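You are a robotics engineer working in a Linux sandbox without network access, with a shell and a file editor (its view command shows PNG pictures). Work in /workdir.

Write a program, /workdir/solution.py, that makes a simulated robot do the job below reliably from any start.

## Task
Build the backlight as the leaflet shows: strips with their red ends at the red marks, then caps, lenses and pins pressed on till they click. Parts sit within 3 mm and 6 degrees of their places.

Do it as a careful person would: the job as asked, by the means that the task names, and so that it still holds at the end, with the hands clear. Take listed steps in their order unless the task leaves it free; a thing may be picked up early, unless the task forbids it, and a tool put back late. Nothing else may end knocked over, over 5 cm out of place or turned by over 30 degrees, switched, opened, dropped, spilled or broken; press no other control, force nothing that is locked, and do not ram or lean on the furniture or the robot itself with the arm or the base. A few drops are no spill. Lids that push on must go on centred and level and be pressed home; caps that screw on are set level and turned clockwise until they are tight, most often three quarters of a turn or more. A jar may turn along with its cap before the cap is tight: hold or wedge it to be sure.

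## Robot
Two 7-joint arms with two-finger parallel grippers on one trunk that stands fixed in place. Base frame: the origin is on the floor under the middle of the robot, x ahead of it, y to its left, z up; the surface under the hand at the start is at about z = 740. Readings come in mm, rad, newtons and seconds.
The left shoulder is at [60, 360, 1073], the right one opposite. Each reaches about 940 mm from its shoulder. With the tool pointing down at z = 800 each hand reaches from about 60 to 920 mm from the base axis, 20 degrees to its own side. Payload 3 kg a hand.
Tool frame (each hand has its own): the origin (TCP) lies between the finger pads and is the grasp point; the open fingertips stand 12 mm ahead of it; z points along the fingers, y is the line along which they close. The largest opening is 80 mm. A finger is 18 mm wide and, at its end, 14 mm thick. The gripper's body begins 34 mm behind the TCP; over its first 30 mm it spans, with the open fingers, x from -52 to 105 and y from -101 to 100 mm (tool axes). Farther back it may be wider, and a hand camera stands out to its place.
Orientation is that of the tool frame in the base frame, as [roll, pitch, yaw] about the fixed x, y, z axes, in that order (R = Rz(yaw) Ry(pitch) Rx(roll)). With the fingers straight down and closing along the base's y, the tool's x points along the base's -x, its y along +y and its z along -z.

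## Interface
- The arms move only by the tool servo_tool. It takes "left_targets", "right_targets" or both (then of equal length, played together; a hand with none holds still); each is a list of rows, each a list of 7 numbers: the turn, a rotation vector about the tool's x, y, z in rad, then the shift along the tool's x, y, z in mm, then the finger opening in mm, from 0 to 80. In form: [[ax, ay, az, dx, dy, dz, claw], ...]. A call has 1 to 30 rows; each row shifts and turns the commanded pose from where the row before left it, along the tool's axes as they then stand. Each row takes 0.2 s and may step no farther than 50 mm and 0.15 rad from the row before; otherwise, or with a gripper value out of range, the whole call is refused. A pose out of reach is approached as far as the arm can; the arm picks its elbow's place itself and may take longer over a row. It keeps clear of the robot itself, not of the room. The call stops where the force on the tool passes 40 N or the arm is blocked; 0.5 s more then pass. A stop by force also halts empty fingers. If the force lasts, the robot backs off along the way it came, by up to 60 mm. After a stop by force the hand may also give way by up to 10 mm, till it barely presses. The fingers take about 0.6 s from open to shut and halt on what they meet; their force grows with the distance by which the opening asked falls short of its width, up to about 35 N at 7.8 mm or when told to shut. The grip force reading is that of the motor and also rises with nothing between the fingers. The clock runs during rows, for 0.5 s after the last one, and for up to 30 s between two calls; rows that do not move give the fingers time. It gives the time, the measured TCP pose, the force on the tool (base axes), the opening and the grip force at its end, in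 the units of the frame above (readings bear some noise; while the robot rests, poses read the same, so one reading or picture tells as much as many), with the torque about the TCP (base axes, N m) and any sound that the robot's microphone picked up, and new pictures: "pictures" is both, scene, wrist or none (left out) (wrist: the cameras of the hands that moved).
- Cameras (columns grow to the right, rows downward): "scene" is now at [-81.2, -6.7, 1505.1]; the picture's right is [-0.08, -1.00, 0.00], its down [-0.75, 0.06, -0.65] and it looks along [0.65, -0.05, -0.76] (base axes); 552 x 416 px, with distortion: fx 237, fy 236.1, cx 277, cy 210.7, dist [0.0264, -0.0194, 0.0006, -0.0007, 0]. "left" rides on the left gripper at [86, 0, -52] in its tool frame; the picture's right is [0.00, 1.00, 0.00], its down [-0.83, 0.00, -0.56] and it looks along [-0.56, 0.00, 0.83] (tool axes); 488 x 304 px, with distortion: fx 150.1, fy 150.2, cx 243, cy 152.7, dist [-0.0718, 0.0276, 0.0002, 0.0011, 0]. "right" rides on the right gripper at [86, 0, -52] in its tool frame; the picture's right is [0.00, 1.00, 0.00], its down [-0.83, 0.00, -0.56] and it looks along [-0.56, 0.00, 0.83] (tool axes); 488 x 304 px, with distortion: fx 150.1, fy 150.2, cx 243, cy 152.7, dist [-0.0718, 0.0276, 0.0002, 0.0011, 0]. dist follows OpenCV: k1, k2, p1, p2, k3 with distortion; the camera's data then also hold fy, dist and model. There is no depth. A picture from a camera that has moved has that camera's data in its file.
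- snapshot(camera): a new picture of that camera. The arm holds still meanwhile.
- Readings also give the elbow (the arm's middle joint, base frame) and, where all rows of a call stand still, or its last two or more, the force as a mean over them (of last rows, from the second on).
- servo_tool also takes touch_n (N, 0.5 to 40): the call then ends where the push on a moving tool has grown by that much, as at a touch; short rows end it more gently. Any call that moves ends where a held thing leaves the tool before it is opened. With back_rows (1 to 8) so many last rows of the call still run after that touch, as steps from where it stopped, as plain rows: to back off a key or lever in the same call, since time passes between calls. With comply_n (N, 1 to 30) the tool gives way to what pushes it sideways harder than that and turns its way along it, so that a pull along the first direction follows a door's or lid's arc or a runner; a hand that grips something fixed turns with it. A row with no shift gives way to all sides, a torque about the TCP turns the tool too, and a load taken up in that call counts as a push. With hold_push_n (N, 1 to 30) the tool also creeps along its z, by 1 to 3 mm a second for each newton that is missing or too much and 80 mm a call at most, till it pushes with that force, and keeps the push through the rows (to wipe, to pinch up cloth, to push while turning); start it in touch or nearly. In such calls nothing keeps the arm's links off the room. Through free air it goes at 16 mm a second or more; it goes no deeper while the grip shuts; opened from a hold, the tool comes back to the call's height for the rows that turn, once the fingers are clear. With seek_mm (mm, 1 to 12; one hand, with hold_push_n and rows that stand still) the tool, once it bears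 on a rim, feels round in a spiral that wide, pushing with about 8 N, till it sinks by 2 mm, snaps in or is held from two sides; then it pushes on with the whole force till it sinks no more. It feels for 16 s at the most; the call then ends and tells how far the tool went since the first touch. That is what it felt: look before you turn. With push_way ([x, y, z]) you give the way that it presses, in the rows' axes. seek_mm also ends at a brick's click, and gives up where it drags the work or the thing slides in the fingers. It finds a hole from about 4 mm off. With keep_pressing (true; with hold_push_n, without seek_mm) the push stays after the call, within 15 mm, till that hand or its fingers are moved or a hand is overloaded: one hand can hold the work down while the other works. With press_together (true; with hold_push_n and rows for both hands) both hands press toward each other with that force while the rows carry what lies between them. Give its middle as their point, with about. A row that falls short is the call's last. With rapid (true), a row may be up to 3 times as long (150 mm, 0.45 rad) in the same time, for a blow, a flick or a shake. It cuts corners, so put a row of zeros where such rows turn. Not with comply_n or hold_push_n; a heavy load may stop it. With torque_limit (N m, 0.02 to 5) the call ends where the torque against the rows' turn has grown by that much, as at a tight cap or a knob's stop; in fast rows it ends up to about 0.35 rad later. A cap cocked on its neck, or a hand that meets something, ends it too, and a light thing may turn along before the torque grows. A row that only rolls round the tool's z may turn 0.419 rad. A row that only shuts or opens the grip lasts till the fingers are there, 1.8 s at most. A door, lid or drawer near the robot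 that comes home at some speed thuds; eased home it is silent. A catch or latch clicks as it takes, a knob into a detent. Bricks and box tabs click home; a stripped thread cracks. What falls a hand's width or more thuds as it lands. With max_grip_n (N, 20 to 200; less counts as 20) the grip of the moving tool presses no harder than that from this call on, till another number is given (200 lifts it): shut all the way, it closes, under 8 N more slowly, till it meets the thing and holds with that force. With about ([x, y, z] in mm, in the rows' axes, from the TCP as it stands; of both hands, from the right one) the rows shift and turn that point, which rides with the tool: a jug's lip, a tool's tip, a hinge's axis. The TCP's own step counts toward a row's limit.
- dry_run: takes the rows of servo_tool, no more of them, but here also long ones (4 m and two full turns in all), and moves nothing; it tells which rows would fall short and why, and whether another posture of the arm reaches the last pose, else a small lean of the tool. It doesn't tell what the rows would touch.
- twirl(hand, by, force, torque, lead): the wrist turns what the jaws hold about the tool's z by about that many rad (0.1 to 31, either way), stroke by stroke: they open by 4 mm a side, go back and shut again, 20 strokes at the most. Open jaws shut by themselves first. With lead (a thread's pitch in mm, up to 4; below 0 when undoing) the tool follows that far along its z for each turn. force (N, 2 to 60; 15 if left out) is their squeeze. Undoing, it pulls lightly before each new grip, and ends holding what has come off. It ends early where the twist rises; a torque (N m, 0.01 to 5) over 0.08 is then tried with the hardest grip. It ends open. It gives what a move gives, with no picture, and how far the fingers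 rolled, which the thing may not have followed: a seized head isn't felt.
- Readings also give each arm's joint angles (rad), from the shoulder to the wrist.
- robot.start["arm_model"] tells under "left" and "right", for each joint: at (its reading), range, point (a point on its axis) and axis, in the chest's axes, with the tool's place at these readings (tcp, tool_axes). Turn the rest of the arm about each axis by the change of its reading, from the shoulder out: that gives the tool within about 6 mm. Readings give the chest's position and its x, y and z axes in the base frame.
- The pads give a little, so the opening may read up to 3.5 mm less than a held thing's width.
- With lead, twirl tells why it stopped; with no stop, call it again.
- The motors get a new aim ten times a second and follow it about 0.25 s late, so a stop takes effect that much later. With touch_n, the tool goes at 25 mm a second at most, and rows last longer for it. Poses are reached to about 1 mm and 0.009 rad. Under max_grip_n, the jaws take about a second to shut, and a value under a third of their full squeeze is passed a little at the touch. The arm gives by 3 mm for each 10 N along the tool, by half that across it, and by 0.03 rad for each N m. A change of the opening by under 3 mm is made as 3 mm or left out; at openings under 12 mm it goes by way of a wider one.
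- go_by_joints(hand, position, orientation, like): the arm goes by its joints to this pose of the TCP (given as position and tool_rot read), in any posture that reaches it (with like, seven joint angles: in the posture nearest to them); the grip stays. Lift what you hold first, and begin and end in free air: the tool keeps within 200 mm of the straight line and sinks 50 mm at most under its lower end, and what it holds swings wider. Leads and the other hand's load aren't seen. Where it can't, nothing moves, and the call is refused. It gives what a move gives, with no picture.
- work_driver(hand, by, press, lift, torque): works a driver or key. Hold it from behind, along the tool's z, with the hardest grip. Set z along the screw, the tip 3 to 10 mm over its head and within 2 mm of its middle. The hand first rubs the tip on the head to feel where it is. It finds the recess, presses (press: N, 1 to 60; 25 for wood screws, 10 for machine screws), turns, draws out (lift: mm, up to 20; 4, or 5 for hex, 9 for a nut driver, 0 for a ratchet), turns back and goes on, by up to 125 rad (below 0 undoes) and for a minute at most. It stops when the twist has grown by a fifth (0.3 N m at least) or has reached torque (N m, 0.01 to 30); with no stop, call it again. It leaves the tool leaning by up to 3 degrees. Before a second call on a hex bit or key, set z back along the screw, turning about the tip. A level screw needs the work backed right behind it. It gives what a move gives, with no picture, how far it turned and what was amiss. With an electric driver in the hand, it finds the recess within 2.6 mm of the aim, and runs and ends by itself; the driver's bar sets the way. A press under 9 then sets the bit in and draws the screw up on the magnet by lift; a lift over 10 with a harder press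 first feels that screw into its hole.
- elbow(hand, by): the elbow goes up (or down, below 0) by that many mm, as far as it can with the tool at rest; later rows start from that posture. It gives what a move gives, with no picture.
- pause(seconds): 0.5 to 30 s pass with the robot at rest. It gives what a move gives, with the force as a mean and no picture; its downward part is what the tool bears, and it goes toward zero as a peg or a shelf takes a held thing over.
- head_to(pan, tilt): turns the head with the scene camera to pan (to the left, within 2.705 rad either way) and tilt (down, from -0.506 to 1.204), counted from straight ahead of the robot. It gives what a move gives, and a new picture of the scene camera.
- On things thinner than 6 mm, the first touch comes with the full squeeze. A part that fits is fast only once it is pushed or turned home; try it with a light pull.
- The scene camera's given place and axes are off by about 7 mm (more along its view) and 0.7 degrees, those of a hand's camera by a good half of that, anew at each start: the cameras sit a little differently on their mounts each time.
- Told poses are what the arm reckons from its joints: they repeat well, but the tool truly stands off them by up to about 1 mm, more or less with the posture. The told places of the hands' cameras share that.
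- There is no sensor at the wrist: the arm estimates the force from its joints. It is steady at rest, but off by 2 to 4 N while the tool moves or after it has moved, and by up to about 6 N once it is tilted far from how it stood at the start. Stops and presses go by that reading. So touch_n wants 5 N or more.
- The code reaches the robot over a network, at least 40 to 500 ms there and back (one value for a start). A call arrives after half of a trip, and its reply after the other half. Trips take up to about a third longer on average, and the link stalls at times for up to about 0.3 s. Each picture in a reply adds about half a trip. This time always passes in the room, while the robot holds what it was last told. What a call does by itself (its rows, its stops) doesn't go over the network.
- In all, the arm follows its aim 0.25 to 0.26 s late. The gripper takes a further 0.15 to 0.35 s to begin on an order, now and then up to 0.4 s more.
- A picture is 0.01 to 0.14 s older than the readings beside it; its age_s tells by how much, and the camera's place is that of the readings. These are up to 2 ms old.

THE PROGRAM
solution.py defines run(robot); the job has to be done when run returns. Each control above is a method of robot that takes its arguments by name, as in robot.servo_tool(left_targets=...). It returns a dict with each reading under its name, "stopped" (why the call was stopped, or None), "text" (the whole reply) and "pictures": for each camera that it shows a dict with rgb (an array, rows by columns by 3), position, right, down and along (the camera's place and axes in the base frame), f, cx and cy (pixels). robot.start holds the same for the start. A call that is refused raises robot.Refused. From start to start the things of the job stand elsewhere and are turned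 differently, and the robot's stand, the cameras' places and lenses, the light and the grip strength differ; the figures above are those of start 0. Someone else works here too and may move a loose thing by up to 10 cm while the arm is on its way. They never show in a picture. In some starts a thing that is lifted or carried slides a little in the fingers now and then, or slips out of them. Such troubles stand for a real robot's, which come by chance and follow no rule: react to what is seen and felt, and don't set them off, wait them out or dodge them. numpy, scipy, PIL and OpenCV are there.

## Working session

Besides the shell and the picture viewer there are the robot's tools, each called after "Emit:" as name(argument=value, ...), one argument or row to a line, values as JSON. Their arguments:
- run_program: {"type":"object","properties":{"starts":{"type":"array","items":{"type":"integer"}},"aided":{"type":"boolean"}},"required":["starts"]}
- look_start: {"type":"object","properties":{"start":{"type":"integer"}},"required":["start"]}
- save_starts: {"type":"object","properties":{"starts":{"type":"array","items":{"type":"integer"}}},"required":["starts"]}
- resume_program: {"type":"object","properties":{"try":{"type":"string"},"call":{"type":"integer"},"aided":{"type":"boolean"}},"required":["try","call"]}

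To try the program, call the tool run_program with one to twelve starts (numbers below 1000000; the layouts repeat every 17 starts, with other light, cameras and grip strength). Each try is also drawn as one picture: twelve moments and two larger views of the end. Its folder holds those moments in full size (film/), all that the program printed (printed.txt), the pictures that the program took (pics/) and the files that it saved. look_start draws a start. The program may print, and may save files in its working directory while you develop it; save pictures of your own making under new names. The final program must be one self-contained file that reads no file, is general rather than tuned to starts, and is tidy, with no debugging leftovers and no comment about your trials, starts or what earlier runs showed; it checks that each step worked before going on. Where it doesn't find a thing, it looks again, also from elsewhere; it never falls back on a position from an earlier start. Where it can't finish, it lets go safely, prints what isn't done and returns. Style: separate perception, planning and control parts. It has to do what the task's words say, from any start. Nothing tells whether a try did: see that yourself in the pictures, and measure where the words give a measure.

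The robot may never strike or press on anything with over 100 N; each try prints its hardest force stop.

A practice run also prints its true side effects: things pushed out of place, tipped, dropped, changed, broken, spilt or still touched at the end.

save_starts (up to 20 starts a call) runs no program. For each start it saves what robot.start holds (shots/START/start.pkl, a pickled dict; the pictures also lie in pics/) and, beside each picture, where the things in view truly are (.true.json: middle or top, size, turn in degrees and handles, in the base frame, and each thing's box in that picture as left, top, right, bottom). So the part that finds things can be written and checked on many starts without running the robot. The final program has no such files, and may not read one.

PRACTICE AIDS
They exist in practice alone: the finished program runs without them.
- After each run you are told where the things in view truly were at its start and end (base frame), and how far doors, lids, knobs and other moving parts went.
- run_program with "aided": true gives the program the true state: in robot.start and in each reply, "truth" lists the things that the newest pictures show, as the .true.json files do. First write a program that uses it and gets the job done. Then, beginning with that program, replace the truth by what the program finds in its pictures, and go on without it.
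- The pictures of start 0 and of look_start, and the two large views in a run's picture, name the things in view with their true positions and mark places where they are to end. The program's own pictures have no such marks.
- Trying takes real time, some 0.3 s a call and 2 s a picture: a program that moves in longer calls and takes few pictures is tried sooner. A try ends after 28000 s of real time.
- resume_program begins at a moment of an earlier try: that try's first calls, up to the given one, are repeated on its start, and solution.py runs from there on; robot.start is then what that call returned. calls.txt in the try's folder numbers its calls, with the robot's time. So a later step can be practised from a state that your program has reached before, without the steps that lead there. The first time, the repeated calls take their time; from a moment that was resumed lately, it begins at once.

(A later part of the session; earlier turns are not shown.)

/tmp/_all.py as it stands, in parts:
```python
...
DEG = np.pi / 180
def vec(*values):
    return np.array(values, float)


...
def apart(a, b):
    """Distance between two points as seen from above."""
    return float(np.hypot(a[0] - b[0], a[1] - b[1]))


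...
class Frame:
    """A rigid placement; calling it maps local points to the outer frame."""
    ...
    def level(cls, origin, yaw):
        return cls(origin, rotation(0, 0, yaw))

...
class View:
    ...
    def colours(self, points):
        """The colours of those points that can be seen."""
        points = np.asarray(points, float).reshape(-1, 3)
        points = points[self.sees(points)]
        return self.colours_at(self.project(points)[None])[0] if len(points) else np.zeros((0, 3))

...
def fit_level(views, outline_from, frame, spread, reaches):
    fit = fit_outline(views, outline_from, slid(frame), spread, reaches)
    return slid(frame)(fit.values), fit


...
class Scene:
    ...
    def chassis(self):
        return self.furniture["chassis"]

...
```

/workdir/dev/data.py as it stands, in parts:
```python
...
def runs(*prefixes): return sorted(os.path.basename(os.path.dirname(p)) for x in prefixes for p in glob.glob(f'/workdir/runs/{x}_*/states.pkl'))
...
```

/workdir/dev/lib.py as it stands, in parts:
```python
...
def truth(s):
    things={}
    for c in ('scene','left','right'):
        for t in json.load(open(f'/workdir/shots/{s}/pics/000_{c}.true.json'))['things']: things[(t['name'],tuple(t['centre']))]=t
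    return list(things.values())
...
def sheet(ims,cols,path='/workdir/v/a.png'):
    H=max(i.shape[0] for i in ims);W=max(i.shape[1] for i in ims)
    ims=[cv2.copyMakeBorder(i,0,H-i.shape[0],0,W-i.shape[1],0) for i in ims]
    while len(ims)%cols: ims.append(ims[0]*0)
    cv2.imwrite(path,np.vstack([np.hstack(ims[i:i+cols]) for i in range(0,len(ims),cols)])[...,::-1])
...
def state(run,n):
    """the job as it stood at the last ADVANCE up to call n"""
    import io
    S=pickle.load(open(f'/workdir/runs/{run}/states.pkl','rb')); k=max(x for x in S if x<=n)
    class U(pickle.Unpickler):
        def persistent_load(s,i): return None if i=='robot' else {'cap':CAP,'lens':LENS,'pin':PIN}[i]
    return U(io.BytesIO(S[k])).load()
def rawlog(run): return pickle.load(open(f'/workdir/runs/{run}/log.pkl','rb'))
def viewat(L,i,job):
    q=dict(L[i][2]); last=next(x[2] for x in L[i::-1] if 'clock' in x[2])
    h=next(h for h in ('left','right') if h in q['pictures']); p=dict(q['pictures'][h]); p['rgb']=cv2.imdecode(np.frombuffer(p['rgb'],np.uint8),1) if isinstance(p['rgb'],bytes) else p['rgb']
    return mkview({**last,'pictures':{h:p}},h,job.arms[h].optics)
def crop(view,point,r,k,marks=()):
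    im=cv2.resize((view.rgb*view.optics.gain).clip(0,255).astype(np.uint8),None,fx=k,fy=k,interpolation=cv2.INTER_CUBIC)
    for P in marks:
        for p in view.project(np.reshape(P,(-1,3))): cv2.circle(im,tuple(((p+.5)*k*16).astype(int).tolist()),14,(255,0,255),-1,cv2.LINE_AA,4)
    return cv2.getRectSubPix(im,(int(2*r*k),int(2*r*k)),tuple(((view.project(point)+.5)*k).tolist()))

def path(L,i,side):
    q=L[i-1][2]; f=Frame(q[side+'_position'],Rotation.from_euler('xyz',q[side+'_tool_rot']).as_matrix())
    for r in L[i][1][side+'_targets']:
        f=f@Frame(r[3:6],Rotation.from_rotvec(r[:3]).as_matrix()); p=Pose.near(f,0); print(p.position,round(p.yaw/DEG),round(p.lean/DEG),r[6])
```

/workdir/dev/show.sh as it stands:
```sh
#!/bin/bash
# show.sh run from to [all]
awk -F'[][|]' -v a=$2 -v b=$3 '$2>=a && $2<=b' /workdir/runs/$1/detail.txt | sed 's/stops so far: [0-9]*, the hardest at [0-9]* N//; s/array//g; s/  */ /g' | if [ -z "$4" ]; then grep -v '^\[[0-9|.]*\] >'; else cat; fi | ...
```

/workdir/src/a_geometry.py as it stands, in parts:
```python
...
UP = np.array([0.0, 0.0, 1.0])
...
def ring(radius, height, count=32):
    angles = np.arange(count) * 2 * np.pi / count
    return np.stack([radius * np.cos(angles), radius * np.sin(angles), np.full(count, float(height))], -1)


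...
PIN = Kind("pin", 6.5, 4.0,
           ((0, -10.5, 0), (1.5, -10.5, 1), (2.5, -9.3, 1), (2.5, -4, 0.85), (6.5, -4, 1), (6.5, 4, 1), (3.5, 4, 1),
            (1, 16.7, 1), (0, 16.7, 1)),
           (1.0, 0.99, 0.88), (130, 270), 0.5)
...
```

View /workdir/v/a.png

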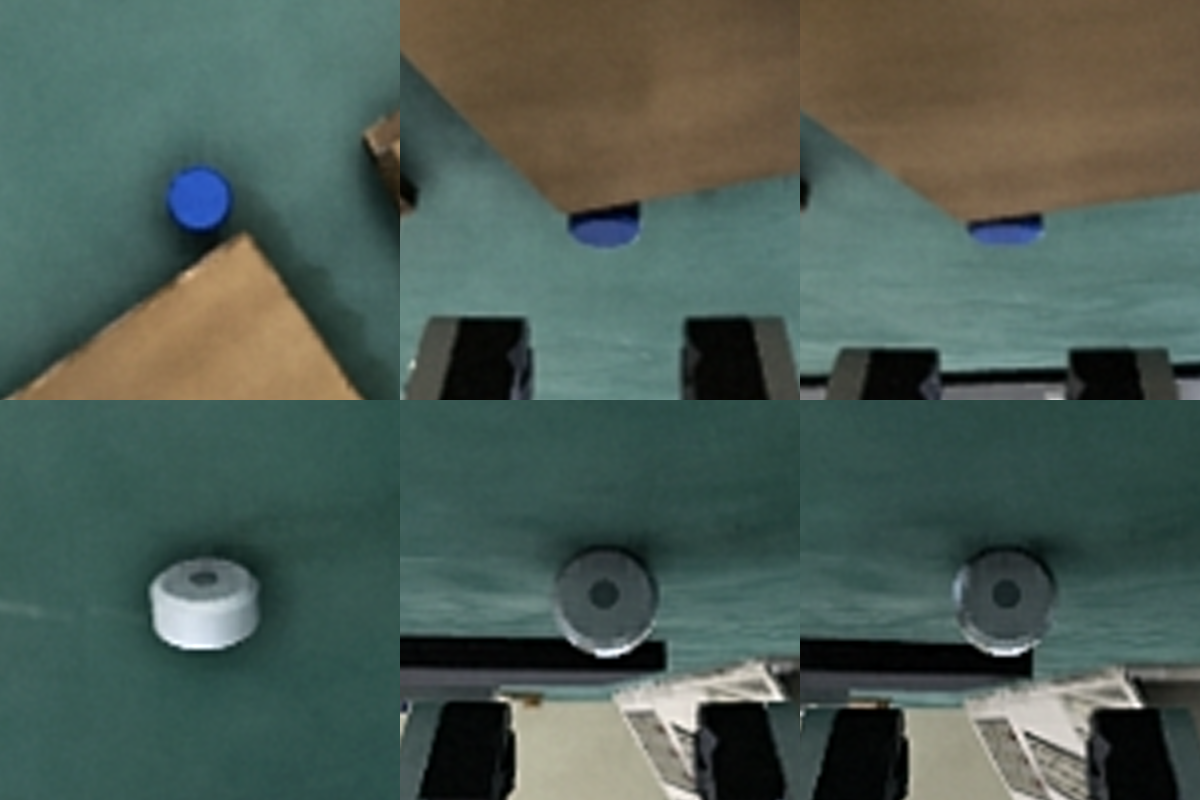

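```bash
cd /workdir && W=250 dev/show.sh 017_start47 0 30 | sed "s/'lea'.*strips/strips/" | head -4;  W=230 dev/show.sh 017_start47 425 570 | grep -v 'ADVANCE' | sed "s/'lea'.*strips/strips/" | head -44; python3 - <<'E'
import sys; sys.path.insert(0,'/workdir/dev')
from lib import *
L=rawlog('017_start47')
seen=set()
for i in range(0,len(L)):
    for t in L[i][2].get('truth') or []:
        if 'pin' in t['name'] or 'holder' in t['name']:
            key=(tuple(t['centre']),t['tilt'])
            if key not in seen: seen.add(key); print(i,L[i][2]['clock'],t['name'],t['centre'],t['tilt'],t['yaw'])
print([(t['centre'],t['tilt'],t['yaw']) for t in truth(13) if 'pin' in t['name']])
E
```

```text
[10|26.0] SURVEY 740.0 {'cha': (619, -14, -93), strips 3 {'cap': 6, 'lens': 9, 'pin': 2}
[12|47.9] lower right (440,120,752.0 y52 l0) over 0.2 xy [0.4 0.1] yaw -0.04 F [-0.2 1.3 2.6] touch 
[26|85.7] SURVEY 740.2 {'cha': (619, -8, -93), strips 3 {'cap': 6, 'lens': 9, 'pin': 3} pin[ 965.3 -222.7 750.7] t0 y0 q0.56
[26|85.7] ADVANCE None
[426|902.4] lower left (649,30,771.8 y-15 l1) over 3.1 xy [-0.2 -0.6] yaw 0.0 F [-0.1 -0.7 0.4] touch 
[434|909.0] PRESS 45 4/1@3.1 8/3@3.0 11/2@2.9 15/4@3.0 18/3@3.0 22/4@2.9 25/4@2.7 2/2@0.5!# xy [ 1.1 -0.5] op 9.1
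[436|911.3] SEATED 19
[440|924.7] INSPECT right gone T cap d[-296.3 75.7 8.3] t0 y34.0
[440|924.7] !! Trying again: no loose pin is in sight.
[454|961.1] SURVEY 740.2 {'cha': (616, -9, -93), strips 0 {'cap': 0, 'lens': 0, 'pin': 1}
[456|979.2] INSPECT left pin[609.3 297.5 756.2] t0 y0 q0.96 T cap d[ 13.7 -188.5 2.8] t0 y103.0
[457|982.3] examine 2 pin[609.5 297.6 756.5] t0 y0 q0.94 q [0.96, 0.92] T cap d[ 13.5 -188.6 2.5] t0 y103.0
[458|984.9] lower left (609,298,766.0 y-0 l0) over 0.1 xy [ 0.7 -0. ] yaw 0.02 F [-0.8 -0.2 -0.4] CLICK
[459|986.2] grip 11.5 [0.7 0. 9.6] seating
[460|992.5] chassis (([616.6, -7.8, 741.5]), -93.12)
[462|995.9] lower left (584,-46,766.1 y-180 l0) over 4.3 xy [ 0.7 -0.7] yaw -0.34 F [-1. -1.4 1.1] touch 
[469|1001.4] PRESS 21 5/3@4.3 9/4@4.2 12/3@4.0 16/5@3.7 15/2@2.7 18/3@2.2 21/5@1.9 xy [ 0.5 -0.5] op 11.5
[472|1005.3] FROM ABOVE
[474|1008.7] lower left (586,-47,772.5 y-180 l-0) over 2.7 xy [ 0.4 -0.3] yaw 0.0 F [-2.1 0.9 2.2] 
[481|1014.5] PRESS 45 6/4@2.6 9/3@2.6 13/3@2.5 16/4@2.5 20/6@2.4 23/5@1.8 2/1@-0.4!# xy [ 0.1 -0.2] op 9.1
[483|1016.9] SEATED 20
[484|1019.2] chassis (([616.2, -7.8, 741. ]), -93.15)
[484|1019.2] filled? pin at (40, -30) False
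[484|1019.2] !! Trying again: no loose pin is in sight.
[493|1044.8] SURVEY 740.2 {'cha': (617, -8, -93), strips 0 {'cap': 0, 'lens': 0, 'pin': 3} pin[ 587.1 -324.3 764.7] t90 y80 q0.55 pin[ 588.7
[494|1064.9] INSPECT right gone T cap d[21.3 94.3 -6.7] t0 y62.0
[495|1067.4] INSPECT right gone T cap d[ 20.3 164.1 -5.7] t0 y62.0
[495|1067.4] !! Trying again: no loose pin is in sight.
[507|1096.1] SURVEY 740.2 {'cha': (617, -9, -93), strips 0 {'cap': 0, 'lens': 0, 'pin': 1} pin[ 949.3 -219.7 747.8] t130 y155 q0.62
[508|1118.2] INSPECT right gone T cap d[-280.3 72.7 11.2] t0 y34.0
[508|1118.2] !! Trying again: no loose pin is in sight.
[510|1122.1] !! Trying again: the right arm finds no way.
[524|1156.8] SURVEY 740.2 {'cha': (617, -8, -93), strips 0 {'cap': 0, 'lens': 0, 'pin': 1} pin[ 584.9 -224.9 765.8] t130 y-95 q0.63
[525|1175.8] INSPECT right gone T cap d[24.1 81.9 -6.8] t0 y62.0
[525|1175.8] !! Trying again: no loose pin is in sight.
[538|1206.3] SURVEY 740.2 {'cha': (617, -8, -93), strips 0 {'cap': 0, 'lens': 0, 'pin': 1} pin[ 587.5 -283.3 764.7] t90 y-83 q0.52
[539|1228.2] INSPECT right gone T cap d[ 21.5 140.3 -5.7] t0 y62.0
[539|1228.2] !! Trying again: no loose pin is in sight.
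[551|1257.9] SURVEY 740.2 {'cha': (617, -9, -93), strips 0 {'cap': 0, 'lens': 0, 'pin': 3} pin[ 587.8 -275.8 764.7] t90 y-84 q0.58 pin[ 586.
[552|1274.8] INSPECT right gone T cap d[ 21.1 186.9 -6.7] t0 y62.0
[553|1277.2] INSPECT right gone T cap d[ 21.2 132.8 -5.7] t0 y62.0
[553|1277.2] !! Trying again: no loose pin is in sight.
[565|1307.0] SURVEY 740.2 {'cha': (616, -8, -93), strips 0 {'cap': 0, 'lens': 0, 'pin': 1}
[566|1326.0] INSPECT right gone T cap d[ 21.9 191.1 -6.8] t0 y62.0
[566|1326.0] !! Trying again: no loose pin is in sight.
[569|1331.6] !! Not done: pin at (40, -30)
2 5.1 support pin [471.0, 206.0, 746.0] 90 76.0
14 52.3 support pin [641.0, 190.0, 746.0] 90 -3.0
15 55.7 lens holder [678.0, 270.0, 746.0] 0 -90.0
349 712.8 support pin [640.0, 190.0, 746.0] 90 -3.0
350 715.7 support pin [681.0, 340.0, 775.0] 112 -53.0
351 719.6 support pin [685.0, 398.0, 767.0] 90 74.0
352 721.6 support pin [684.0, 399.0, 746.0] 90 75.0
372 779.0 support pin [403.0, 119.0, 746.0] 90 75.0
378 798.3 support pin [402.0, 120.0, 748.0] 90 75.0
379 801.5 support pin [666.0, 281.0, 787.0] 62 137.0
380 806.3 support pin [609.0, 296.0, 784.0] 0 76.0
381 808.3 support pin [609.0, 297.0, 766.0] 0 76.0
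383 810.6 support pin [610.0, 278.0, 758.0] 90 1.0
391 832.8 support pin [609.0, 237.0, 786.0] 62 60.0
392 836.7 support pin [609.0, 295.0, 785.0] 0 75.0
393 838.9 support pin [608.0, 296.0, 762.0] 1 76.0
394 840.1 support pin [609.0, 295.0, 760.0] 0 77.0
401 862.5 support pin [582.0, 199.0, 788.0] 33 -137.0
402 866.8 support pin [608.0, 247.0, 784.0] 5 -60.0
403 869.0 support pin [608.0, 246.0, 761.0] 5 -59.0
404 870.2 support pin [609.0, 245.0, 760.0] 0 -60.0
409 881.4 support pin [610.0, 296.0, 760.0] 0 76.0
409 881.4 support pin [609.0, 246.0, 760.0] 2 -55.0
445 939.2 support pin [610.0, 297.0, 760.0] 0 76.0
445 939.2 support pin [649.0, 30.0, 759.0] 0 -26.0
445 939.2 lens holder [679.0, 271.0, 746.0] 0 -90.0
514 1133.8 lens holder [678.0, 272.0, 746.0] 0 -91.0
517 1141.6 support pin [585.0, -47.0, 759.0] 0 -105.0
[]
```

```bash
cd /workdir && W=170 dev/show.sh 017_start47 345 426 | grep -v 'ADVANCE\|examine' | sed 's/ T .*//' ; python3 - <<'E'
import sys; sys.path.insert(0,'/workdir/dev')
from lib import *
L=rawlog('017_start47'); job=state('017_start47',484); sc=job.scene
v=viewat(L,484,job); ims=[]
for s in sc.seats[-2:]:
    top=sc.chassis(s.point+PIN.half_height*UP); print(v.colours(top+ring(4.5,0,12)).round().astype(int).tolist()); ims.append(crop(v,top,30,6,[top+ring(4.5,0,12)]))
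ims.append(crop(v,sc.chassis.origin,90,2))
sheet(ims,3)
E
grep -n "class Kind" -A75 src/a_geometry.py
```

```text
[346|702.7] INSPECT left pin[640.7 194.7 746.7] t90 y-92 q0.92
[348|711.4] lower left (641,193,754.9 y-92 l0) over 0.2 xy [-0.2 0. ] yaw 0.11 F [-1.2 -0.6 1.7] CLICK
[349|712.8] grip 11.3 [1.5 0. 8.2] put lean 0
[352|721.6] lower left (681,400,754.9 y-15 l0) over -0.0 xy [-0.2 -0.1] yaw 0.18 F [-1.9 1.6 1.2] CLICK
[354|724.4] SET DOWN
[356|732.9] INSPECT left pin[467.4 208.5 746.6] t90 y-14 q0.94
[362|754.0] lower right (468,207,754.5 y-14 l0) over -0.6 xy [-0.1 -0.4] yaw -0.19 F [-2.2 0.3 1.8] CLICK
[363|755.3] grip 11.5 [-0. 0. 7.4] put lean 0
[366|764.4] lower right (400,120,754.1 y-15 l0) over -0.3 xy [-0.8 -0.2] yaw 0.18 F [-0.2 0.2 2.9] CLICK
[368|767.2] SET DOWN
[374|786.5] INSPECT left pin[398.9 121.4 746.6] t90 y-15 q0.93
[377|797.1] lower left (408,119,756.1 y-15 l-50) over -0.7 xy [ 1. -0.3] yaw 0.02 F [-0.5 0.5 2.9] CLICK
[378|798.3] grip 11.3 [-0.3 0. 13.3] put lean 40
[382|809.4] lower left (609,305,767.7 y-90 l40) over 3.7 xy [-0.2 0.6] yaw 0.14 F [-2.8 0.2 -1.1] touch 
[384|812.1] SET DOWN
[387|820.9] INSPECT left pin[609.3 282.6 758.8] t90 y-89 q0.94
[389|828.8] lower left (609,273,768.2 y-89 l-50) over -0.3 xy [ 0.8 -0.5] yaw -0.06 F [0.4 1.9 1.6] 
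[390|830.2] grip 11.3 [-0.9 0. 13.2] put lean 40
[393|838.9] lower left (608,305,767.7 y-90 l40) over -0.5 xy [-0. 0.4] yaw 0.32 F [-1.2 -0.5 -1.1] 
[395|841.7] SET DOWN
[397|848.2] INSPECT left pin[680.2 400.7 746.7] t90 y-14 q0.95
[399|856.9] lower left (689,398,756.2 y-194 l35) over -0.6 xy [-0.1 -0.2] yaw 0.07 F [-0.1 1.1 3.2] 
[400|858.3] grip 11.3 [-1.8 0. 12.4] put lean -50
[403|869.0] lower left (614,241,767.3 y-45 l-50) over -0.7 xy [ 0.4 -0.8] yaw 0.23 F [0.1 1.9 4.2] 
[405|872.0] SET DOWN
[406|874.3] INSPECT left pin[608.9 246.1 756.2] t0 y0 q0.96
[408|880.0] lower left (609,246,766.2 y-45 l0) over 0.2 xy [0.4 0.5] yaw 0.22 F [-0.7 0.7 0.1] 
[409|881.4] grip 11.5 [-0.1 0. 9.7] seating
[410|884.1] chassis (([615.8, -8.2, 740.8]), -93.26)
[412|887.6] lower left (648,30,765.6 y-15 l0) over 5.1 xy [ 0.3 -0.2] yaw -0.1 F [-1.2 0.5 0.8] touch 
[415|890.0] PRESS 14 4/1@5.1 8/1@4.9 10/3@4.4 xy [ 0.3 -0.2] op 11.5
[420|893.9] PRESS 21 14/4@4.1 17/3@4.0 19/5@2.8 21/4@2.5 23/5@2.1 xy [ 0.4 -0.2] op 11.5
[423|897.7] FROM ABOVE
[426|902.4] lower left (649,30,771.8 y-15 l1) over 3.1 xy [-0.2 -0.6] yaw 0.0 F [-0.1 -0.7 0.4] touch 
[[160, 154, 129], [200, 193, 170], [200, 192, 170], [212, 206, 187], [213, 208, 190], [216, 210, 193], [186, 181, 160], [191, 186, 164], [169, 164, 142], [161, 154, 132], [151, 146, 122], [157, 151, 127]]
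[[137, 131, 115], [123, 117, 100], [121, 115, 95], [143, 136, 113], [151, 145, 122], [156, 150, 125], [170, 163, 139], [159, 152, 131], [95, 92, 73], [84, 82, 66], [102, 98, 84], [123, 119, 104]]
237:class Kind:
238-    """A small part, round about its z, with the origin in the middle of its drum.
239-
240-    profile runs from the middle of the underside round to the middle of the
241-    top; each corner has its radius, its height and how light the face before it is.
242-    """
243-    name: str
244-    radius: float
245-    half_height: float
246-    profile: tuple
247-    colour: tuple
248-    brightness: tuple
249-    side_light: float
250-
251-    @property
252-    def pieces(self):
253-        corners = [ring(radius, height, 12) for radius, height, _ in self.profile]
254-        return [np.vstack(pair) for pair in zip(corners, corners[1:])]
255-
256-    @functools.cached_property
257-    def hoops(self):
258-        """Points round the part at each corner of its profile and at short steps in between."""
259-        corners = np.array(self.profile)[:, :2]
260-        return np.vstack([ring(*step, 72) for a, b in zip(corners, corners[1:])
261-                          for step in np.linspace(a, b, 2 + int(abs(b - a)[1] / 3))])
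262-
263-
264-CAP = Kind("cap", 6.0, 5.5,
265-           ((0, 2.5, 0), (2.6, 2.5, 0.1), (2.6, -5.5, 0.25), (6, -5.5, 1), (6, 4.7, 1), (5.3, 5.5, 1), (0, 5.5, 1)),
266-           (0.24, 0.45, 1.0), (80, 230), 0.42)
267-LENS = Kind("lens", 9.0, 4.1,
268-            ((0, -1, 0), (4.3, -1, 0.62), (4.3, -4.1, 0.9), (8.9, -4.1, 1), (8.9, 2.5, 1), (7.7, 4.1, 1),
269-             (2.3, 4.1, 1), (0, 4.1, 0.64)),
270-            (0.92, 0.975, 1.0), (130, 270), 0.34)
271-PIN = Kind("pin", 6.5, 4.0,
272-           ((0, -10.5, 0), (1.5, -10.5, 1), (2.5, -9.3, 1), (2.5, -4, 0.85), (6.5, -4, 1), (6.5, 4, 1), (3.5, 4, 1),
273-            (1, 16.7, 1), (0, 16.7, 1)),
274-           (1.0, 0.99, 0.88), (130, 270), 0.5)
275-PEG_TIP = vec(0, 0, -10.5)
276-
277-
278-@dataclass(eq=False)
279-class Part:
280-    """A part whose axis has fallen from upright by tilt, toward yaw; quality is how well its picture was explained."""
281-    kind: Kind
282-    centre: np.ndarray
283-    yaw: float = 0.0
284-    tilt: float = 0.0
285-    quality: float = 1.0
286-
287-    @classmethod
288-    def at(cls, kind, frame):
289-        return cls(kind, frame.origin, bearing(frame.axis), float(np.arccos(np.clip(frame.axis[2], -1, 1))))
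290-
291-    @property
292-    def frame(self):
293-        return Frame(self.centre, rotation(0, 0, self.yaw) @ rotation(0, self.tilt, 0))
294-
295-    @property
296-    def upright(self):
297-        return self.tilt < 12 * DEG
298-
299-    @property
300-    def inverted(self):
301-        return self.tilt > 168 * DEG
302-
303-    @property
304-    def clearance(self):
305-        """How far the centre lies above the lowest edge of the drum."""
306-        return self.kind.radius * np.sin(self.tilt) + self.kind.half_height * abs(np.cos(self.tilt))
307-
308-
309-# The gripper, in the tool frame.
310-CAMERA = vec(86, 0, -52)
311-CAMERA_TILT = 34 * DEG
312-CAMERA_PROFILE = ((32, -62), (68, -62), (88, -49), (105, -63), (105, -90))
```

View /workdir/v/a.png

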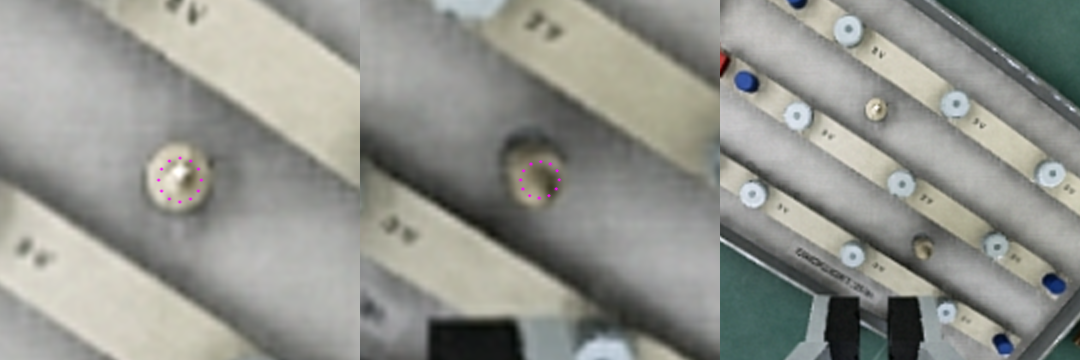

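```bash
cd /workdir && cat dev/data.py | head -60; python3 - <<'E'
import re,glob
for f in sorted(glob.glob('/workdir/runs/01[3-7]*/detail.txt')):
    T=open(f).read().split('\n')
    for i,l in enumerate(T):
        m=re.search(r'lower \w+ \(\d+,-?\d+,76[6-9]\.\d y-?\d+ l(40|41|-50|3[5-9])\) over (\S+)',l)
        if m and not any('grip' in x for x in T[i+1:i+2]):
            nxt=[re.sub(r'\[.*?\] ','',x,1).strip()[:34] for x in T[i+1:i+4]]
            if float(m.group(2))>0.8: print(f.split('/')[3],l.split(']')[0],m.group(1),m.group(2),nxt)
E
grep -c 'l40) over\|l-50) over' runs/017*/detail.txt
```

```text
"""regression sets from the logged runs: close views of loose parts, and surveys"""
import sys; sys.path.insert(0,'/workdir/dev')
from lib import *
import re,os
KINDS={'cap':CAP,'lens':LENS,'pin':PIN}
def parts_of(q): return [t for t in q.get('truth') or [] if t['name'].split()[-1] in KINDS]
def runs(*prefixes): return sorted(os.path.basename(os.path.dirname(p)) for x in prefixes for p in glob.glob(f'/workdir/runs/{x}_*/states.pkl'))
def closeups(run,every=1):
    L=rawlog(run); D=open(f'/workdir/runs/{run}/detail.txt').read()
    for n in sorted({int(x) for x in re.findall(r'\[(\d+)\|[\d.]+\] INSPECT',D)})[::every]:
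        if n>=len(L) or not L[n][2]['pictures']: continue
        job=state(run,n); v=viewat(L,n,job)
        T=[t for t in parts_of(L[n][2]) if np.linalg.norm(t['centre']-v.camera.origin)<160 and v.sees(t['centre']+ring(14,0,8)).all()
           and not any(s.filled and apart(job.scene.chassis(s.point),t['centre'])<4 for s in job.scene.seats)]
        yield n,job,v,T
def surveys(run):
    L=rawlog(run); D=open(f'/workdir/runs/{run}/detail.txt').read(); S=pickle.load(open(f'/workdir/runs/{run}/states.pkl','rb'))
    if not S: return
    for j,n in enumerate(int(x) for x in re.findall(r'\[(\d+)\|[\d.]+\] SURVEY',D)):
        if j==0 or n>=len(L): continue
        first=n<=min(S)
        job=state(run,max(n,min(S)))
        idx=[i for i in range(1,n+1) if L[i][2]['pictures']]
        idx=idx if first else idx[-8:]
        T={}
        for i in idx:
            for t in L[i][2].get('truth') or []:
                T={k:o for k,o in T.items() if o['name']!=t['name'] or np.linalg.norm(np.subtract(o['centre'],t['centre']))>3}; T[(t['name'],tuple(t['centre']))]=t
        yield n,job,[viewat(L,i,job) for i in idx],list(T.values())
013_start18 [452|1146.5 40 6.1 ['>  L1 [654.8, 281.5, 773.8] F[-0.5', '>  L5 [654.8, 282.1, 803.6] F[-0.3', 'SET DOWN']
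013_start21 [442|1176.2 40 3.5 ['>  R1 [649.9, 195.9, 771.8] F[0.0,', '>  R5 [650.1, 196.3, 801.7] F[1.3,', 'SET DOWN']
013_start22 [276|738.4 -50 2.6 ['SET DOWN', 'ADVANCE pin', '> elbow L0 [602.4, 267.1, 800.3] F']
013_start23 [411|1046.0 -50 5.5 ['>  L1 [604.1, 236.7, 771.7] F[1.1,', '>  L5 [604.4, 236.8, 801.2] F[0.2,', 'SET DOWN']
013_start23 [423|1075.7 -50 3.6 ['>  L1 [608.3, 285.7, 769.8] F[2.1,', '>  L5 [608.4, 285.9, 800.0] F[0.7,', 'SET DOWN']
013_start23 [434|1103.7 -50 4.7 ['>  L1 [608.6, 235.2, 770.9] F[-0.4', '>  L5 [608.6, 235.2, 800.8] F[0.6,', 'SET DOWN']
013_start30 [382|958.3 -50 3.8 ['>  L1 [604.3, 286.3, 771.2] F[-2.6', '>  L5 [604.0, 286.4, 801.1] F[-2.0', 'SET DOWN']
013_start31 [372|980.4 40 0.9 ['>  L1 [706.5, 303.8, 768.2] F[1.2,', '>  L5 [706.5, 303.9, 798.2] F[0.9,', 'SET DOWN']
015_start28 [191|391.0 41 7.4 ['PRESS 5 1/3@7.4 3/1@7.3 8/5@7.3 xy', 'lower right (674,162,767.7 y90 l41', 'PRESS 5 6/3@7.3 xy [-0.3  0.4] op ']
015_start28 [198|398.8 41 7.3 ['PRESS 5 6/3@7.3 xy [-0.3  0.4] op ', 'lower right (674,159,767.7 y90 l41', 'PRESS 5 5/4@7.2 xy [-0.6 -0.2] op ']
015_start28 [203|404.9 41 7.4 ['PRESS 5 5/4@7.2 xy [-0.6 -0.2] op ', 'lower right (673,161,767.7 y90 l41', 'PRESS 5 0/2@7.3 6/4@7.2 xy [ 0.6 -']
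015_start28 [208|410.8 41 7.3 ['PRESS 5 0/2@7.3 6/4@7.2 xy [ 0.6 -', 'lower right (675,161,767.7 y90 l41', 'PRESS 5 1/2@7.5 3/0@7.1 8/3@7.2 xy']
015_start28 [214|417.9 41 7.2 ['PRESS 5 1/2@7.5 3/0@7.1 8/3@7.2 xy', 'lower right (674,163,767.7 y90 l41', 'PRESS 5 5/4@7.4 xy [ 0.4 -0. ] op ']
015_start28 [221|425.8 41 7.4 ['PRESS 5 5/4@7.4 xy [ 0.4 -0. ] op ', 'lower right (674,158,767.7 y90 l41', 'PRESS 5 2/3@7.3 5/4@7.3 xy [-0.1 -']
015_start28 [226|431.9 41 7.6 ['PRESS 5 2/3@7.3 5/4@7.3 xy [-0.1 -', 'lower right (673,162,767.7 y90 l41', 'PRESS 5 3/4@7.3 8/3@7.2 xy [ 0.3 -']
015_start28 [232|438.6 41 7.4 ['PRESS 5 3/4@7.3 8/3@7.2 xy [ 0.3 -', 'lower right (675,159,767.7 y90 l41', 'PRESS 5 1/3@7.3 6/4@7.3 xy [1.1 0.']
015_start28 [238|445.6 41 7.5 ['PRESS 5 1/3@7.3 6/4@7.3 xy [1.1 0.', 'lower right (675,162,767.7 y90 l41', 'PRESS 5 2/1@7.4 6/2@7.3 xy [ 1.1 -']
015_start28 [244|452.5 41 7.2 ['PRESS 5 2/1@7.4 6/2@7.3 xy [ 1.1 -', 'lower right (673,159,767.7 y90 l41', 'PRESS 5 4/4@7.4 7/4@7.3 xy [0.8 0.']
015_start28 [250|459.4 41 7.5 ['PRESS 5 4/4@7.4 7/4@7.3 xy [0.8 0.', '> elbow R0 [672.8, 159.2, 780.7] F', 'lower right (548,66,756.6 y158 l-4']
015_start31 [195|397.0 41 4.7 ['PRESS 5 6/1@4.7 xy [-0.2 -0.3] op ', 'lower left (708,252,767.3 y-75 l41', 'PRESS 5 6/2@4.6 xy [ 0.1 -0.2] op ']
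015_start31 [200|403.2 41 4.7 ['PRESS 5 6/2@4.6 xy [ 0.1 -0.2] op ', 'lower left (707,255,767.3 y-75 l41', 'SET DOWN']
016_start19 [42|174.7 40 6.8 ['PRESS 5 4/2@6.7 8/1@6.5 xy [0.7 0.', 'lower right (603,245,768.0 y0 l40)', 'PRESS 5 6/2@2.9 xy [ 0.3 -0. ] op ']
016_start19 [48|181.8 40 3.0 ['PRESS 5 6/2@2.9 xy [ 0.3 -0. ] op ', 'lower right (600,245,768.0 y0 l40)', 'PRESS 5 3/1@6.6 7/2@6.5 xy [0.9 0.']
016_start19 [53|187.9 40 6.6 ['PRESS 5 3/1@6.6 7/2@6.5 xy [0.9 0.', 'lower right (602,246,768.0 y0 l40)', 'PRESS 5 3/1@5.9 5/2@5.9 xy [0.2 0.']
016_start19 [59|194.8 40 6.0 ['PRESS 5 3/1@5.9 5/2@5.9 xy [0.2 0.', 'lower right (602,243,768.0 y0 l40)', 'PRESS 5 4/1@5.9 7/1@5.9 xy [0.1 0.']
016_start19 [65|201.9 40 6.0 ['PRESS 5 4/1@5.9 7/1@5.9 xy [0.1 0.', 'lower right (604,245,768.0 y0 l40)', 'PRESS 5 4/1@3.1 7/2@3.1 xy [0.  1.']
016_start19 [71|209.2 40 3.2 ['PRESS 5 4/1@3.1 7/2@3.1 xy [0.  1.', 'lower right (599,245,768.0 y0 l40)', 'PRESS 5 2/1@6.4 6/2@6.4 xy [0.6 0.']
016_start19 [77|216.1 40 6.5 ['PRESS 5 2/1@6.4 6/2@6.4 xy [0.6 0.', 'lower right (603,246,768.0 y0 l40)', 'PRESS 5 4/1@4.8 7/2@4.7 xy [0.6 0.']
016_start19 [83|223.3 40 4.9 ['PRESS 5 4/1@4.8 7/2@4.7 xy [0.6 0.', 'lower right (600,243,768.0 y0 l40)', 'PRESS 5 4/2@6.0 6/2@6.0 xy [-0.1  ']
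016_start19 [89|230.3 40 6.0 ['PRESS 5 4/2@6.0 6/2@6.0 xy [-0.1  ', 'lower right (603,243,768.0 y0 l40)', 'PRESS 5 4/2@5.8 8/3@5.8 xy [0.4 1.']
016_start19 [95|237.7 40 5.9 ['PRESS 5 4/2@5.8 8/3@5.8 xy [0.4 1.', 'lower right (600,246,768.0 y0 l40)', 'PRESS 5 5/1@5.8 xy [0.6 1.3] op 11']
016_start19 [101|244.9 40 5.9 ['PRESS 5 5/1@5.8 xy [0.6 1.3] op 11', '> elbow R0 [600.7, 247.1, 779.2] F', 'lower right (529,212,756.5 y177 l-']
017_start38 [503|1192.4 -50 4.3 ['PRESS 5 7/3@4.3 xy [-0.3 -1.1] op ', 'lower left (657,236,767.4 y-120 l-', 'SET DOWN']
017_start47 [382|809.4 40 3.7 ['SET DOWN', 'ADVANCE pin', '> elbow L0 [609.2, 305.3, 801.4] F']
runs/017_start35/detail.txt:2
runs/017_start37/detail.txt:4
runs/017_start38/detail.txt:9
runs/017_start39/detail.txt:4
runs/017_start40/detail.txt:3
runs/017_start41/detail.txt:2
runs/017_start43/detail.txt:7
runs/017_start45/detail.txt:6
runs/017_start47/detail.txt:7
runs/017_start48/detail.txt:10
runs/017_start49/detail.txt:9
runs/017_start50/detail.txt:0<stdin>:7: DeprecationWarning: 'count' is passed as positional argument
```

```bash
cd /workdir && sed -n 140,280p src/b1_view.py; sed -n 1,135p src/b2_chassis.py
```

```text
        return self.colours_at(self.project(points)[None])[0] if len(points) else np.zeros((0, 3))

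    def find_edges(self, points, outline, axes, reach):
        """Searches across an outline for the steepest fall in its colour mix.

        Returns which points are visible, at which an edge was found, the
        outward normals in the picture and the edge's offsets along them.
        """
        pixels = self.project(points)
        along = unit(self.project(points + 0.1 * outline.tangents @ axes.T) - pixels)
        normals = np.stack([-along[:, 1], along[:, 0]], -1)
        steps = np.arange(-reach - 2, reach + 2.01, 0.25)
        colours = self.colours_at(pixels[:, None] + steps[:, None] * normals[:, None])
        falls = -4 * gaussian_filter1d(colours, 2.2, axis=1, order=1)
        fall = np.where(outline.mixes.any(1)[:, None], np.einsum("nsc,nc->ns", falls, outline.mixes),
                        np.hypot(falls @ BRIGHT * 0.7, falls @ YELLOW * 1.5))
        inner = fall[:, 8:-8]
        peaks = (inner >= fall[:, 7:-9]) & (inner >= fall[:, 9:-7])
        favour = 1 - 0.4 * (steps[8:-8] / reach) ** 2
        best = np.where(peaks, inner * favour, -1).argmax(1)
        index = np.arange(len(points))
        before, peak, after = (fall[index, best + k] for k in (7, 8, 9))
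        offsets = steps[best + 8] + 0.125 * (before - after) / np.minimum(before - 2 * peak + after, -1e-6)
        visible = self.sees(points)
        return visible, visible & peaks[index, best] & (peak > 4.0), normals, offsets


@dataclass
class Outline:
    """Points on a thing's edges, running anticlockwise round the brighter side."""
    points: np.ndarray
    tangents: np.ndarray
    mixes: np.ndarray

    @classmethod
    def of(cls, points, tangents, mix):
        return cls(points, unit(tangents), np.tile(mix, (len(points), 1)))

    @classmethod
    def join(cls, outlines):
        return cls(*(np.concatenate(column) for column in zip(*(vars(o).values() for o in outlines))))

    @classmethod
    def line(cls, start, end, mix, spacing=3.0, trim=0.0):
        start, end = vec(*start), vec(*end)
        length = np.linalg.norm(end - start)
        shares = np.linspace(trim, length - trim, max(2, round((length - 2 * trim) / spacing) + 1)) / length
        return cls.of(start + shares[:, None] * (end - start), np.tile(end - start, (len(shares), 1)), mix)

    @classmethod
    def rectangle(cls, xs, ys, z, mix, spacing=3.0, trim=2.0):
        corners = [(xs[0], ys[0], z), (xs[1], ys[0], z), (xs[1], ys[1], z), (xs[0], ys[1], z)]
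        return cls.join([cls.line(a, b, mix, spacing, trim)
                         for a, b in zip(corners, corners[1:] + corners[:1])])

    @classmethod
    def circle(cls, centre, radius, mix, count=16):
        spokes = ring(1.0, 0.0, count)
        return cls.of(vec(*centre) + radius * spokes, np.cross(UP, spokes), mix)

    @classmethod
    def silhouette(cls, pieces, eye, mix, spacing=1.5):
        """The outer contour of a union of convex point sets, as seen from eye."""
        ahead = unit(np.concatenate(pieces).mean(0) - eye)
        right = unit(np.cross(ahead, vec(0.36, 0.48, 0.8) if abs(ahead[2]) < 0.4 else vec(1, 0, 0)))
        basis = np.stack([right, np.cross(right, ahead)], -1)

        def flat(points):
            return (100 * (points - eye) @ basis / ((points - eye) @ ahead)[:, None]).astype(np.float32)

        hulls = [piece[cv2.convexHull(flat(piece), returnPoints=False)[:, 0]] for piece in pieces]
        outlines = []
        for hull in hulls:
            loop = np.vstack([hull, hull[:1]])
            run = np.concatenate([[0], np.linalg.norm(np.diff(flat(loop), axis=0), axis=1).cumsum()])
            at = np.arange(0.01, run[-1], spacing)
            side = np.searchsorted(run, at) - 1
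            sides = loop[side + 1] - loop[side]
            points = loop[side] + sides * ((at - run[side]) / (run[side + 1] - run[side]))[:, None]
            keep = np.ones(len(points), bool)
            for other in hulls:
                if other is not hull:
                    polygon = flat(other)
                    keep &= [cv2.pointPolygonTest(polygon, p.tolist(), True) < -0.7 for p in flat(points)]
            outlines.append(cls.of(points[keep], sides[keep], mix))
        return cls.join(outlines)

    def where(self, keep):
        return Outline(*(column[keep] for column in vars(self).values()))


@dataclass
class Fit:
    values: np.ndarray
    support: float
    count: int


def fit_outline(views, outline_from, place, spread, reaches, start=None):
    """Moves a model until its outline lies on the edges in all the views.

    outline_from(eye) gives the outline for an eye in the model's frame, and
    place(values, view) the model's frame.  spread is how far each value is
    expected to lie from zero, reaches the search widths in pixels.  The
    result's support is the share of the visible outline that lies on an edge.
    """
    spread = np.asarray(spread, float)
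    values = np.zeros(len(spread)) if start is None else np.array(start, float)
    hits = shown = 0
    for reach in reaches:
        slopes, misses, mixes, shown = [], [], [], 0
        for view in views:
            frame = place(values, view)
            outline = outline_from(frame.inverse()(view.camera.origin))
            if not len(outline.points):
                continue
            visible, found, normals, offsets = view.find_edges(frame(outline.points), outline, frame.axes, reach)
            points = outline.points[found]
            base = view.project(frame(points))
            moved = [view.project(place(values + 0.01 * step, view)(points)) for step in np.diag(spread)]
            slopes.append(100 * np.einsum("knc,nc->nk", np.array(moved) - base, normals[found]))
            misses.append(offsets[found])
            mixes.append(outline.mixes[found])
            shown += visible.sum()
        if sum(map(len, misses)) < 6:
            return Fit(values, 0.0, 0)
        misses = np.concatenate(misses)
        # Blur makes bright things look a little larger; allow for it in each colour mix.
        groups = np.unique(np.concatenate(mixes), axis=0, return_inverse=True)[1].ravel()
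        slopes = np.hstack([np.concatenate(slopes), 0.25 * np.eye(groups.max() + 1)[groups]])
        pull = np.zeros(slopes.shape[1])
        pull[:len(spread)] = values / spread
        step = np.zeros(slopes.shape[1])
        for scale in np.geomspace(reach, max(0.35, reach / 6), 5):
            weights = 1 / (1 + ((misses - slopes @ step) / scale) ** 2) / 0.5 ** 2
            weighted = slopes.T * weights
            step = np.linalg.solve(weighted @ slopes + np.eye(len(step)), weighted @ misses - pull)
        values = values + step[:len(spread)] * spread
        hits = int((abs(misses - slopes @ step) < 0.7).sum())
    return Fit(values, hits / max(shown, 1), hits)


# =============================================================================
# Perception: the large things
# =============================================================================

class Overview:
    """Several views merged into one plan of the workplace, at one height."""

    GRAIN = 4.0

    def __init__(self, views, height):
        self.points = grid(np.arange(200, 1100, self.GRAIN), np.arange(-800, 801, self.GRAIN), height)
        self.colours = [view.colours_at(view.project(self.points)) for view in views]
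        self.weights = [view.sees(self.points) * unit(view.camera.origin - self.points)[..., 2] ** 4
                        for view in views]

    def votes(self, test):
        """From 1 where all views pass a colour test to -1 where none does; 0 where none sees."""
        return (sum(weight * np.where(test(colours), 1, -1) for colours, weight in zip(self.colours, self.weights))
                / (sum(self.weights) + 0.01))

    def covered_by(self, frame, half, margin=0.0):
        return (abs(frame.inverse()(self.points)[..., :2]) < vec(*half) + margin).all(-1)

    def best_match(self, votes, pattern, size, yaws):
        """Where a pattern agrees best with the votes: the score, 2 at most, and its x, y and yaw.

        pattern(x, y) gives the regions that should and that should not have votes.
        """
        steps = np.arange(-(size // self.GRAIN), size // self.GRAIN + 1) * self.GRAIN
        best = (-np.inf,)
        for yaw in yaws:
            x, y, _ = np.moveaxis(grid(steps, steps) @ rotation(0, 0, yaw), -1, 0)
            inside, around = pattern(x, y)
            scores = cv2.filter2D(votes, -1, inside / inside.sum() - around / around.sum(),
                                  borderType=cv2.BORDER_CONSTANT)
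            cell = np.unravel_index(scores.argmax(), scores.shape)
            best = max(best, (scores[cell], *self.points[cell][:2], yaw))
        return best

    def find_box(self, votes, half, table, least):
        def pattern(x, y):
            beyond = np.maximum(abs(x) - half[0], abs(y) - half[1])
            return beyond < -2, (beyond > 3) & (beyond < 14)

        score, x, y, yaw = self.best_match(votes, pattern, np.hypot(*half) + 20, np.arange(0, 180, 3) * DEG)
        return Frame.level((x, y, table), yaw) if score > least else None


def slid(frame):
    """Placement for fit_outline: a frame that slides, rises and turns about its z."""
    return lambda values, _view=None: frame @ Frame.level(values[:3], values[3])


def nudged(frame):
    """Placement for fit_outline: a frame that moves freely."""
    return lambda values, _view=None: frame @ Frame.nudge(values)


def fit_level(views, outline_from, frame, spread, reaches):
    fit = fit_outline(views, outline_from, slid(frame), spread, reaches)
    return slid(frame)(fit.values), fit


def both_ways(frame):
    return [frame, frame @ Frame.level((0, 0, 0), np.pi)]


def balance_colours(views, table):
    """A first white balance, from the colour that fills most of the workplace."""
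    points = grid(np.arange(350, 800, 10), np.arange(-600, 601, 10), table)
    colours = np.concatenate([view.colours(points) for view in views]) + 1
    greener = colours[colours[:, 0] < np.percentile(colours[:, 0] / colours[:, 1], 50) * colours[:, 1]]
    views[0].optics.gain = views[0].optics.gain * TABLE_COLOUR / np.median(greener, axis=0)


def top_edges(half, height, mix):
    """Outline of a box's top, for fit_outline."""
    outline = Outline.rectangle((-half[0], half[0]), (-half[1], half[1]), height, mix, spacing=8, trim=6)
    return lambda _eye: outline


def box_contour(half, height, mix):
    return lambda eye: Outline.silhouette([slab(half, height)], eye, mix, spacing=3)


rim_outline = top_edges(CHASSIS_HALF, WALL_HEIGHT, NOT_GREEN)
holder_outline = box_contour(HOLDER_HALF, TRAY_HEIGHT, NOT_GREEN + DARK)


def over_the_wall(outline, eye):
    """Leaves out what the chassis' own walls hide."""
    shares = (WALL_HEIGHT - outline.points[:, 2:]) / (eye[2] - outline.points[:, 2:])
    crossing = outline.points + shares * (eye - outline.points)
    return outline.where((abs(crossing[:, :2]) < vec(*CHASSIS_HALF) - WALL_THICKNESS - 2).all(1))


def socket_outline(eye, x=0.0, y=0.0):
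    body = np.vstack([ring(SOCKET_RADIUS, MARK_HEIGHT), ring(SOCKET_RADIUS, SOCKET_HEIGHT)]) + vec(x, y, 0)
    return Outline.join([Outline.silhouette([body], eye, DARK, spacing=2),
                         Outline.circle((x, y, SOCKET_HEIGHT), SOCKET_BORE, DARK, 12)])


def chassis_outline(eye, bare_rows=RIB_ROWS):
    """The red marks, the sockets and the far edges of the ribs that are still bare."""
    pieces = [socket_outline(eye, x, y) for x, y in SOCKETS]
    for y in RIB_ROWS:
        mark = Outline.rectangle(MARK_SPAN, (y - MARK_HALF_WIDTH, y + MARK_HALF_WIDTH), MARK_HEIGHT, RED)
        lid = RIB_HEIGHT if y in bare_rows else LAID_STRIP_HEIGHT + PLUG_HEIGHT
        hidden_from = -STRIP_HALF[0] - 1 - max(0.0, eye[0] + STRIP_HALF[0]) * (lid - MARK_HEIGHT) / (eye[2] - lid)
        pieces.append(mark.where(mark.points[:, 0] < hidden_from))
    for y in bare_rows:
        for side in (-1, 1):
            edge = y + side * RIB_HALF_WIDTH
            if side * (edge - eye[1]) > 0:
                pieces.append(Outline.line((side * 110, edge, RIB_HEIGHT), (-side * 110, edge, RIB_HEIGHT),
                                           DARK, spacing=12))
    return over_the_wall(Outline.join(pieces), eye)


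def find_chassis(views, table):
    """Searches the whole table for the chassis; returns its frame, or None."""
    overview = Overview(views, table + WALL_HEIGHT)
    frame = overview.find_box(overview.votes(is_neutral), CHASSIS_HALF, table, 1.0)
    if frame is None:
        return None
    frame, _ = fit_level(views, rim_outline, frame, (10, 10, 0.01, 0.05), (6, 4, 3))
    marks = grid(np.arange(MARK_SPAN[0] - 4, MARK_SPAN[1] + 9, 2), np.add.outer(RIB_ROWS, (-6, 0, 6)).ravel(),
                 MARK_HEIGHT)
    redness = [sum((view.colours(way(marks)) @ RED > 30).sum() for view in views) for way in both_ways(frame)]
    return both_ways(frame)[int(np.argmax(redness))] if max(redness) > 2 * min(redness) + 5 else None


def darkest_spot(view, point, scope=7.0):
```

```bash
cd /workdir && cat > /tmp/trk.py <<'E'
import sys; sys.path.insert(0,'/workdir/dev')
from data import *
out=[]; rng=np.random.default_rng(0)
for run in runs('017'):
    L=rawlog(run); D=open(f'/workdir/runs/{run}/detail.txt').read()
    for n in sorted({int(x) for x in re.findall(r'\[(\d+)\|[\d.]+\] +chassis',D)})[::2]:
        if not L[n][2]['pictures']: continue
        ch=[t for t in L[n][2].get('truth') or [] if 'chassis' in t['name']]
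        if not ch: continue
        job=state(run,n); sc=job.scene; v=viewat(L,n,job)
        side='left' if 'left' in L[n][2]['pictures'] else 'right'
        op=L[n][2][side+'_opening']
        if L[n][1].get(side+'_targets',[[1]*7])[-1][6]==0 and op>3:
            if op>18: continue
            v.load_boxes=[(vec(-10,-9,0),vec(10,9,22))]
        T=Frame.level((*ch[0]['centre'][:2],sc.table),ch[0]['yaw']*DEG)
        f,fit=fit_level([v],sc.chassis_features,T,(2,2,.7,.01),(6,4,2,2))
        wrong=[]
        for _ in range(6):
            g=T@Frame.level((*rng.uniform(-22,22,2),0),rng.uniform(-.05,.05))
            f2,fit2=fit_level([v],sc.chassis_features,g,(2,2,.7,.01),(6,4,2,2))
            if apart(f2.origin,f.origin)>1.5: wrong.append(fit2.support)
        out.append((run,n,fit.support,fit.count,max(wrong,default=0),len(wrong),apart(f.origin,T.origin)))
A=np.array([o[2:] for o in out]); print(len(A))
for k,name in enumerate(('support','count','wrong','nwrong','err')): print(name,np.percentile(A[:,k],(0,2,10,50,90,98,100)))
print('margin',np.percentile(A[:,0]-A[:,2],(0,2,10,50)))
for o in sorted(out,key=lambda o:o[2])[:8]: print(o)
E
time python3 /tmp/trk.py
```

```text
145
support [0.58 0.64 0.71 0.82 0.93 0.97 0.99]
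count [ 80.   101.52 129.2  188.   359.   493.44 536.  ]
wrong [0.1  0.22 0.28 0.48 0.62 0.68 0.78]
nwrong [3.   3.88 5.   6.   6.   6.   6.  ]
err [0.04 0.19 0.35 0.86 1.52 1.85 2.14]
margin [0.05 0.1  0.2  0.34]
('017_start48', 275, np.float64(0.5803108808290155), 112, np.float64(0.45588235294117646), 6, 1.5026783257334606)
('017_start43', 184, np.float64(0.5970873786407767), 123, np.float64(0.32510288065843623), 6, 0.4523758017678735)
('017_start49', 576, np.float64(0.6145038167938931), 161, np.float64(0.3179916317991632), 6, 1.447941903509549)
('017_start37', 63, np.float64(0.6415094339622641), 102, np.float64(0.5895522388059702), 5, 1.2671551228794926)
('017_start43', 62, np.float64(0.6507177033492823), 136, np.float64(0.46859903381642515), 6, 0.6667487958982006)
('017_start38', 628, np.float64(0.6510416666666666), 125, np.float64(0.3854166666666667), 6, 0.7720863969033394)
('017_start49', 492, np.float64(0.6608695652173913), 152, np.float64(0.4298245614035088), 6, 1.354843386881319)
('017_start45', 419, np.float64(0.6655172413793103), 193, np.float64(0.38205980066445183), 6, 1.359768615983578)
real	0m29.664s
user	0m28.519s
sys	0m0.370s
```

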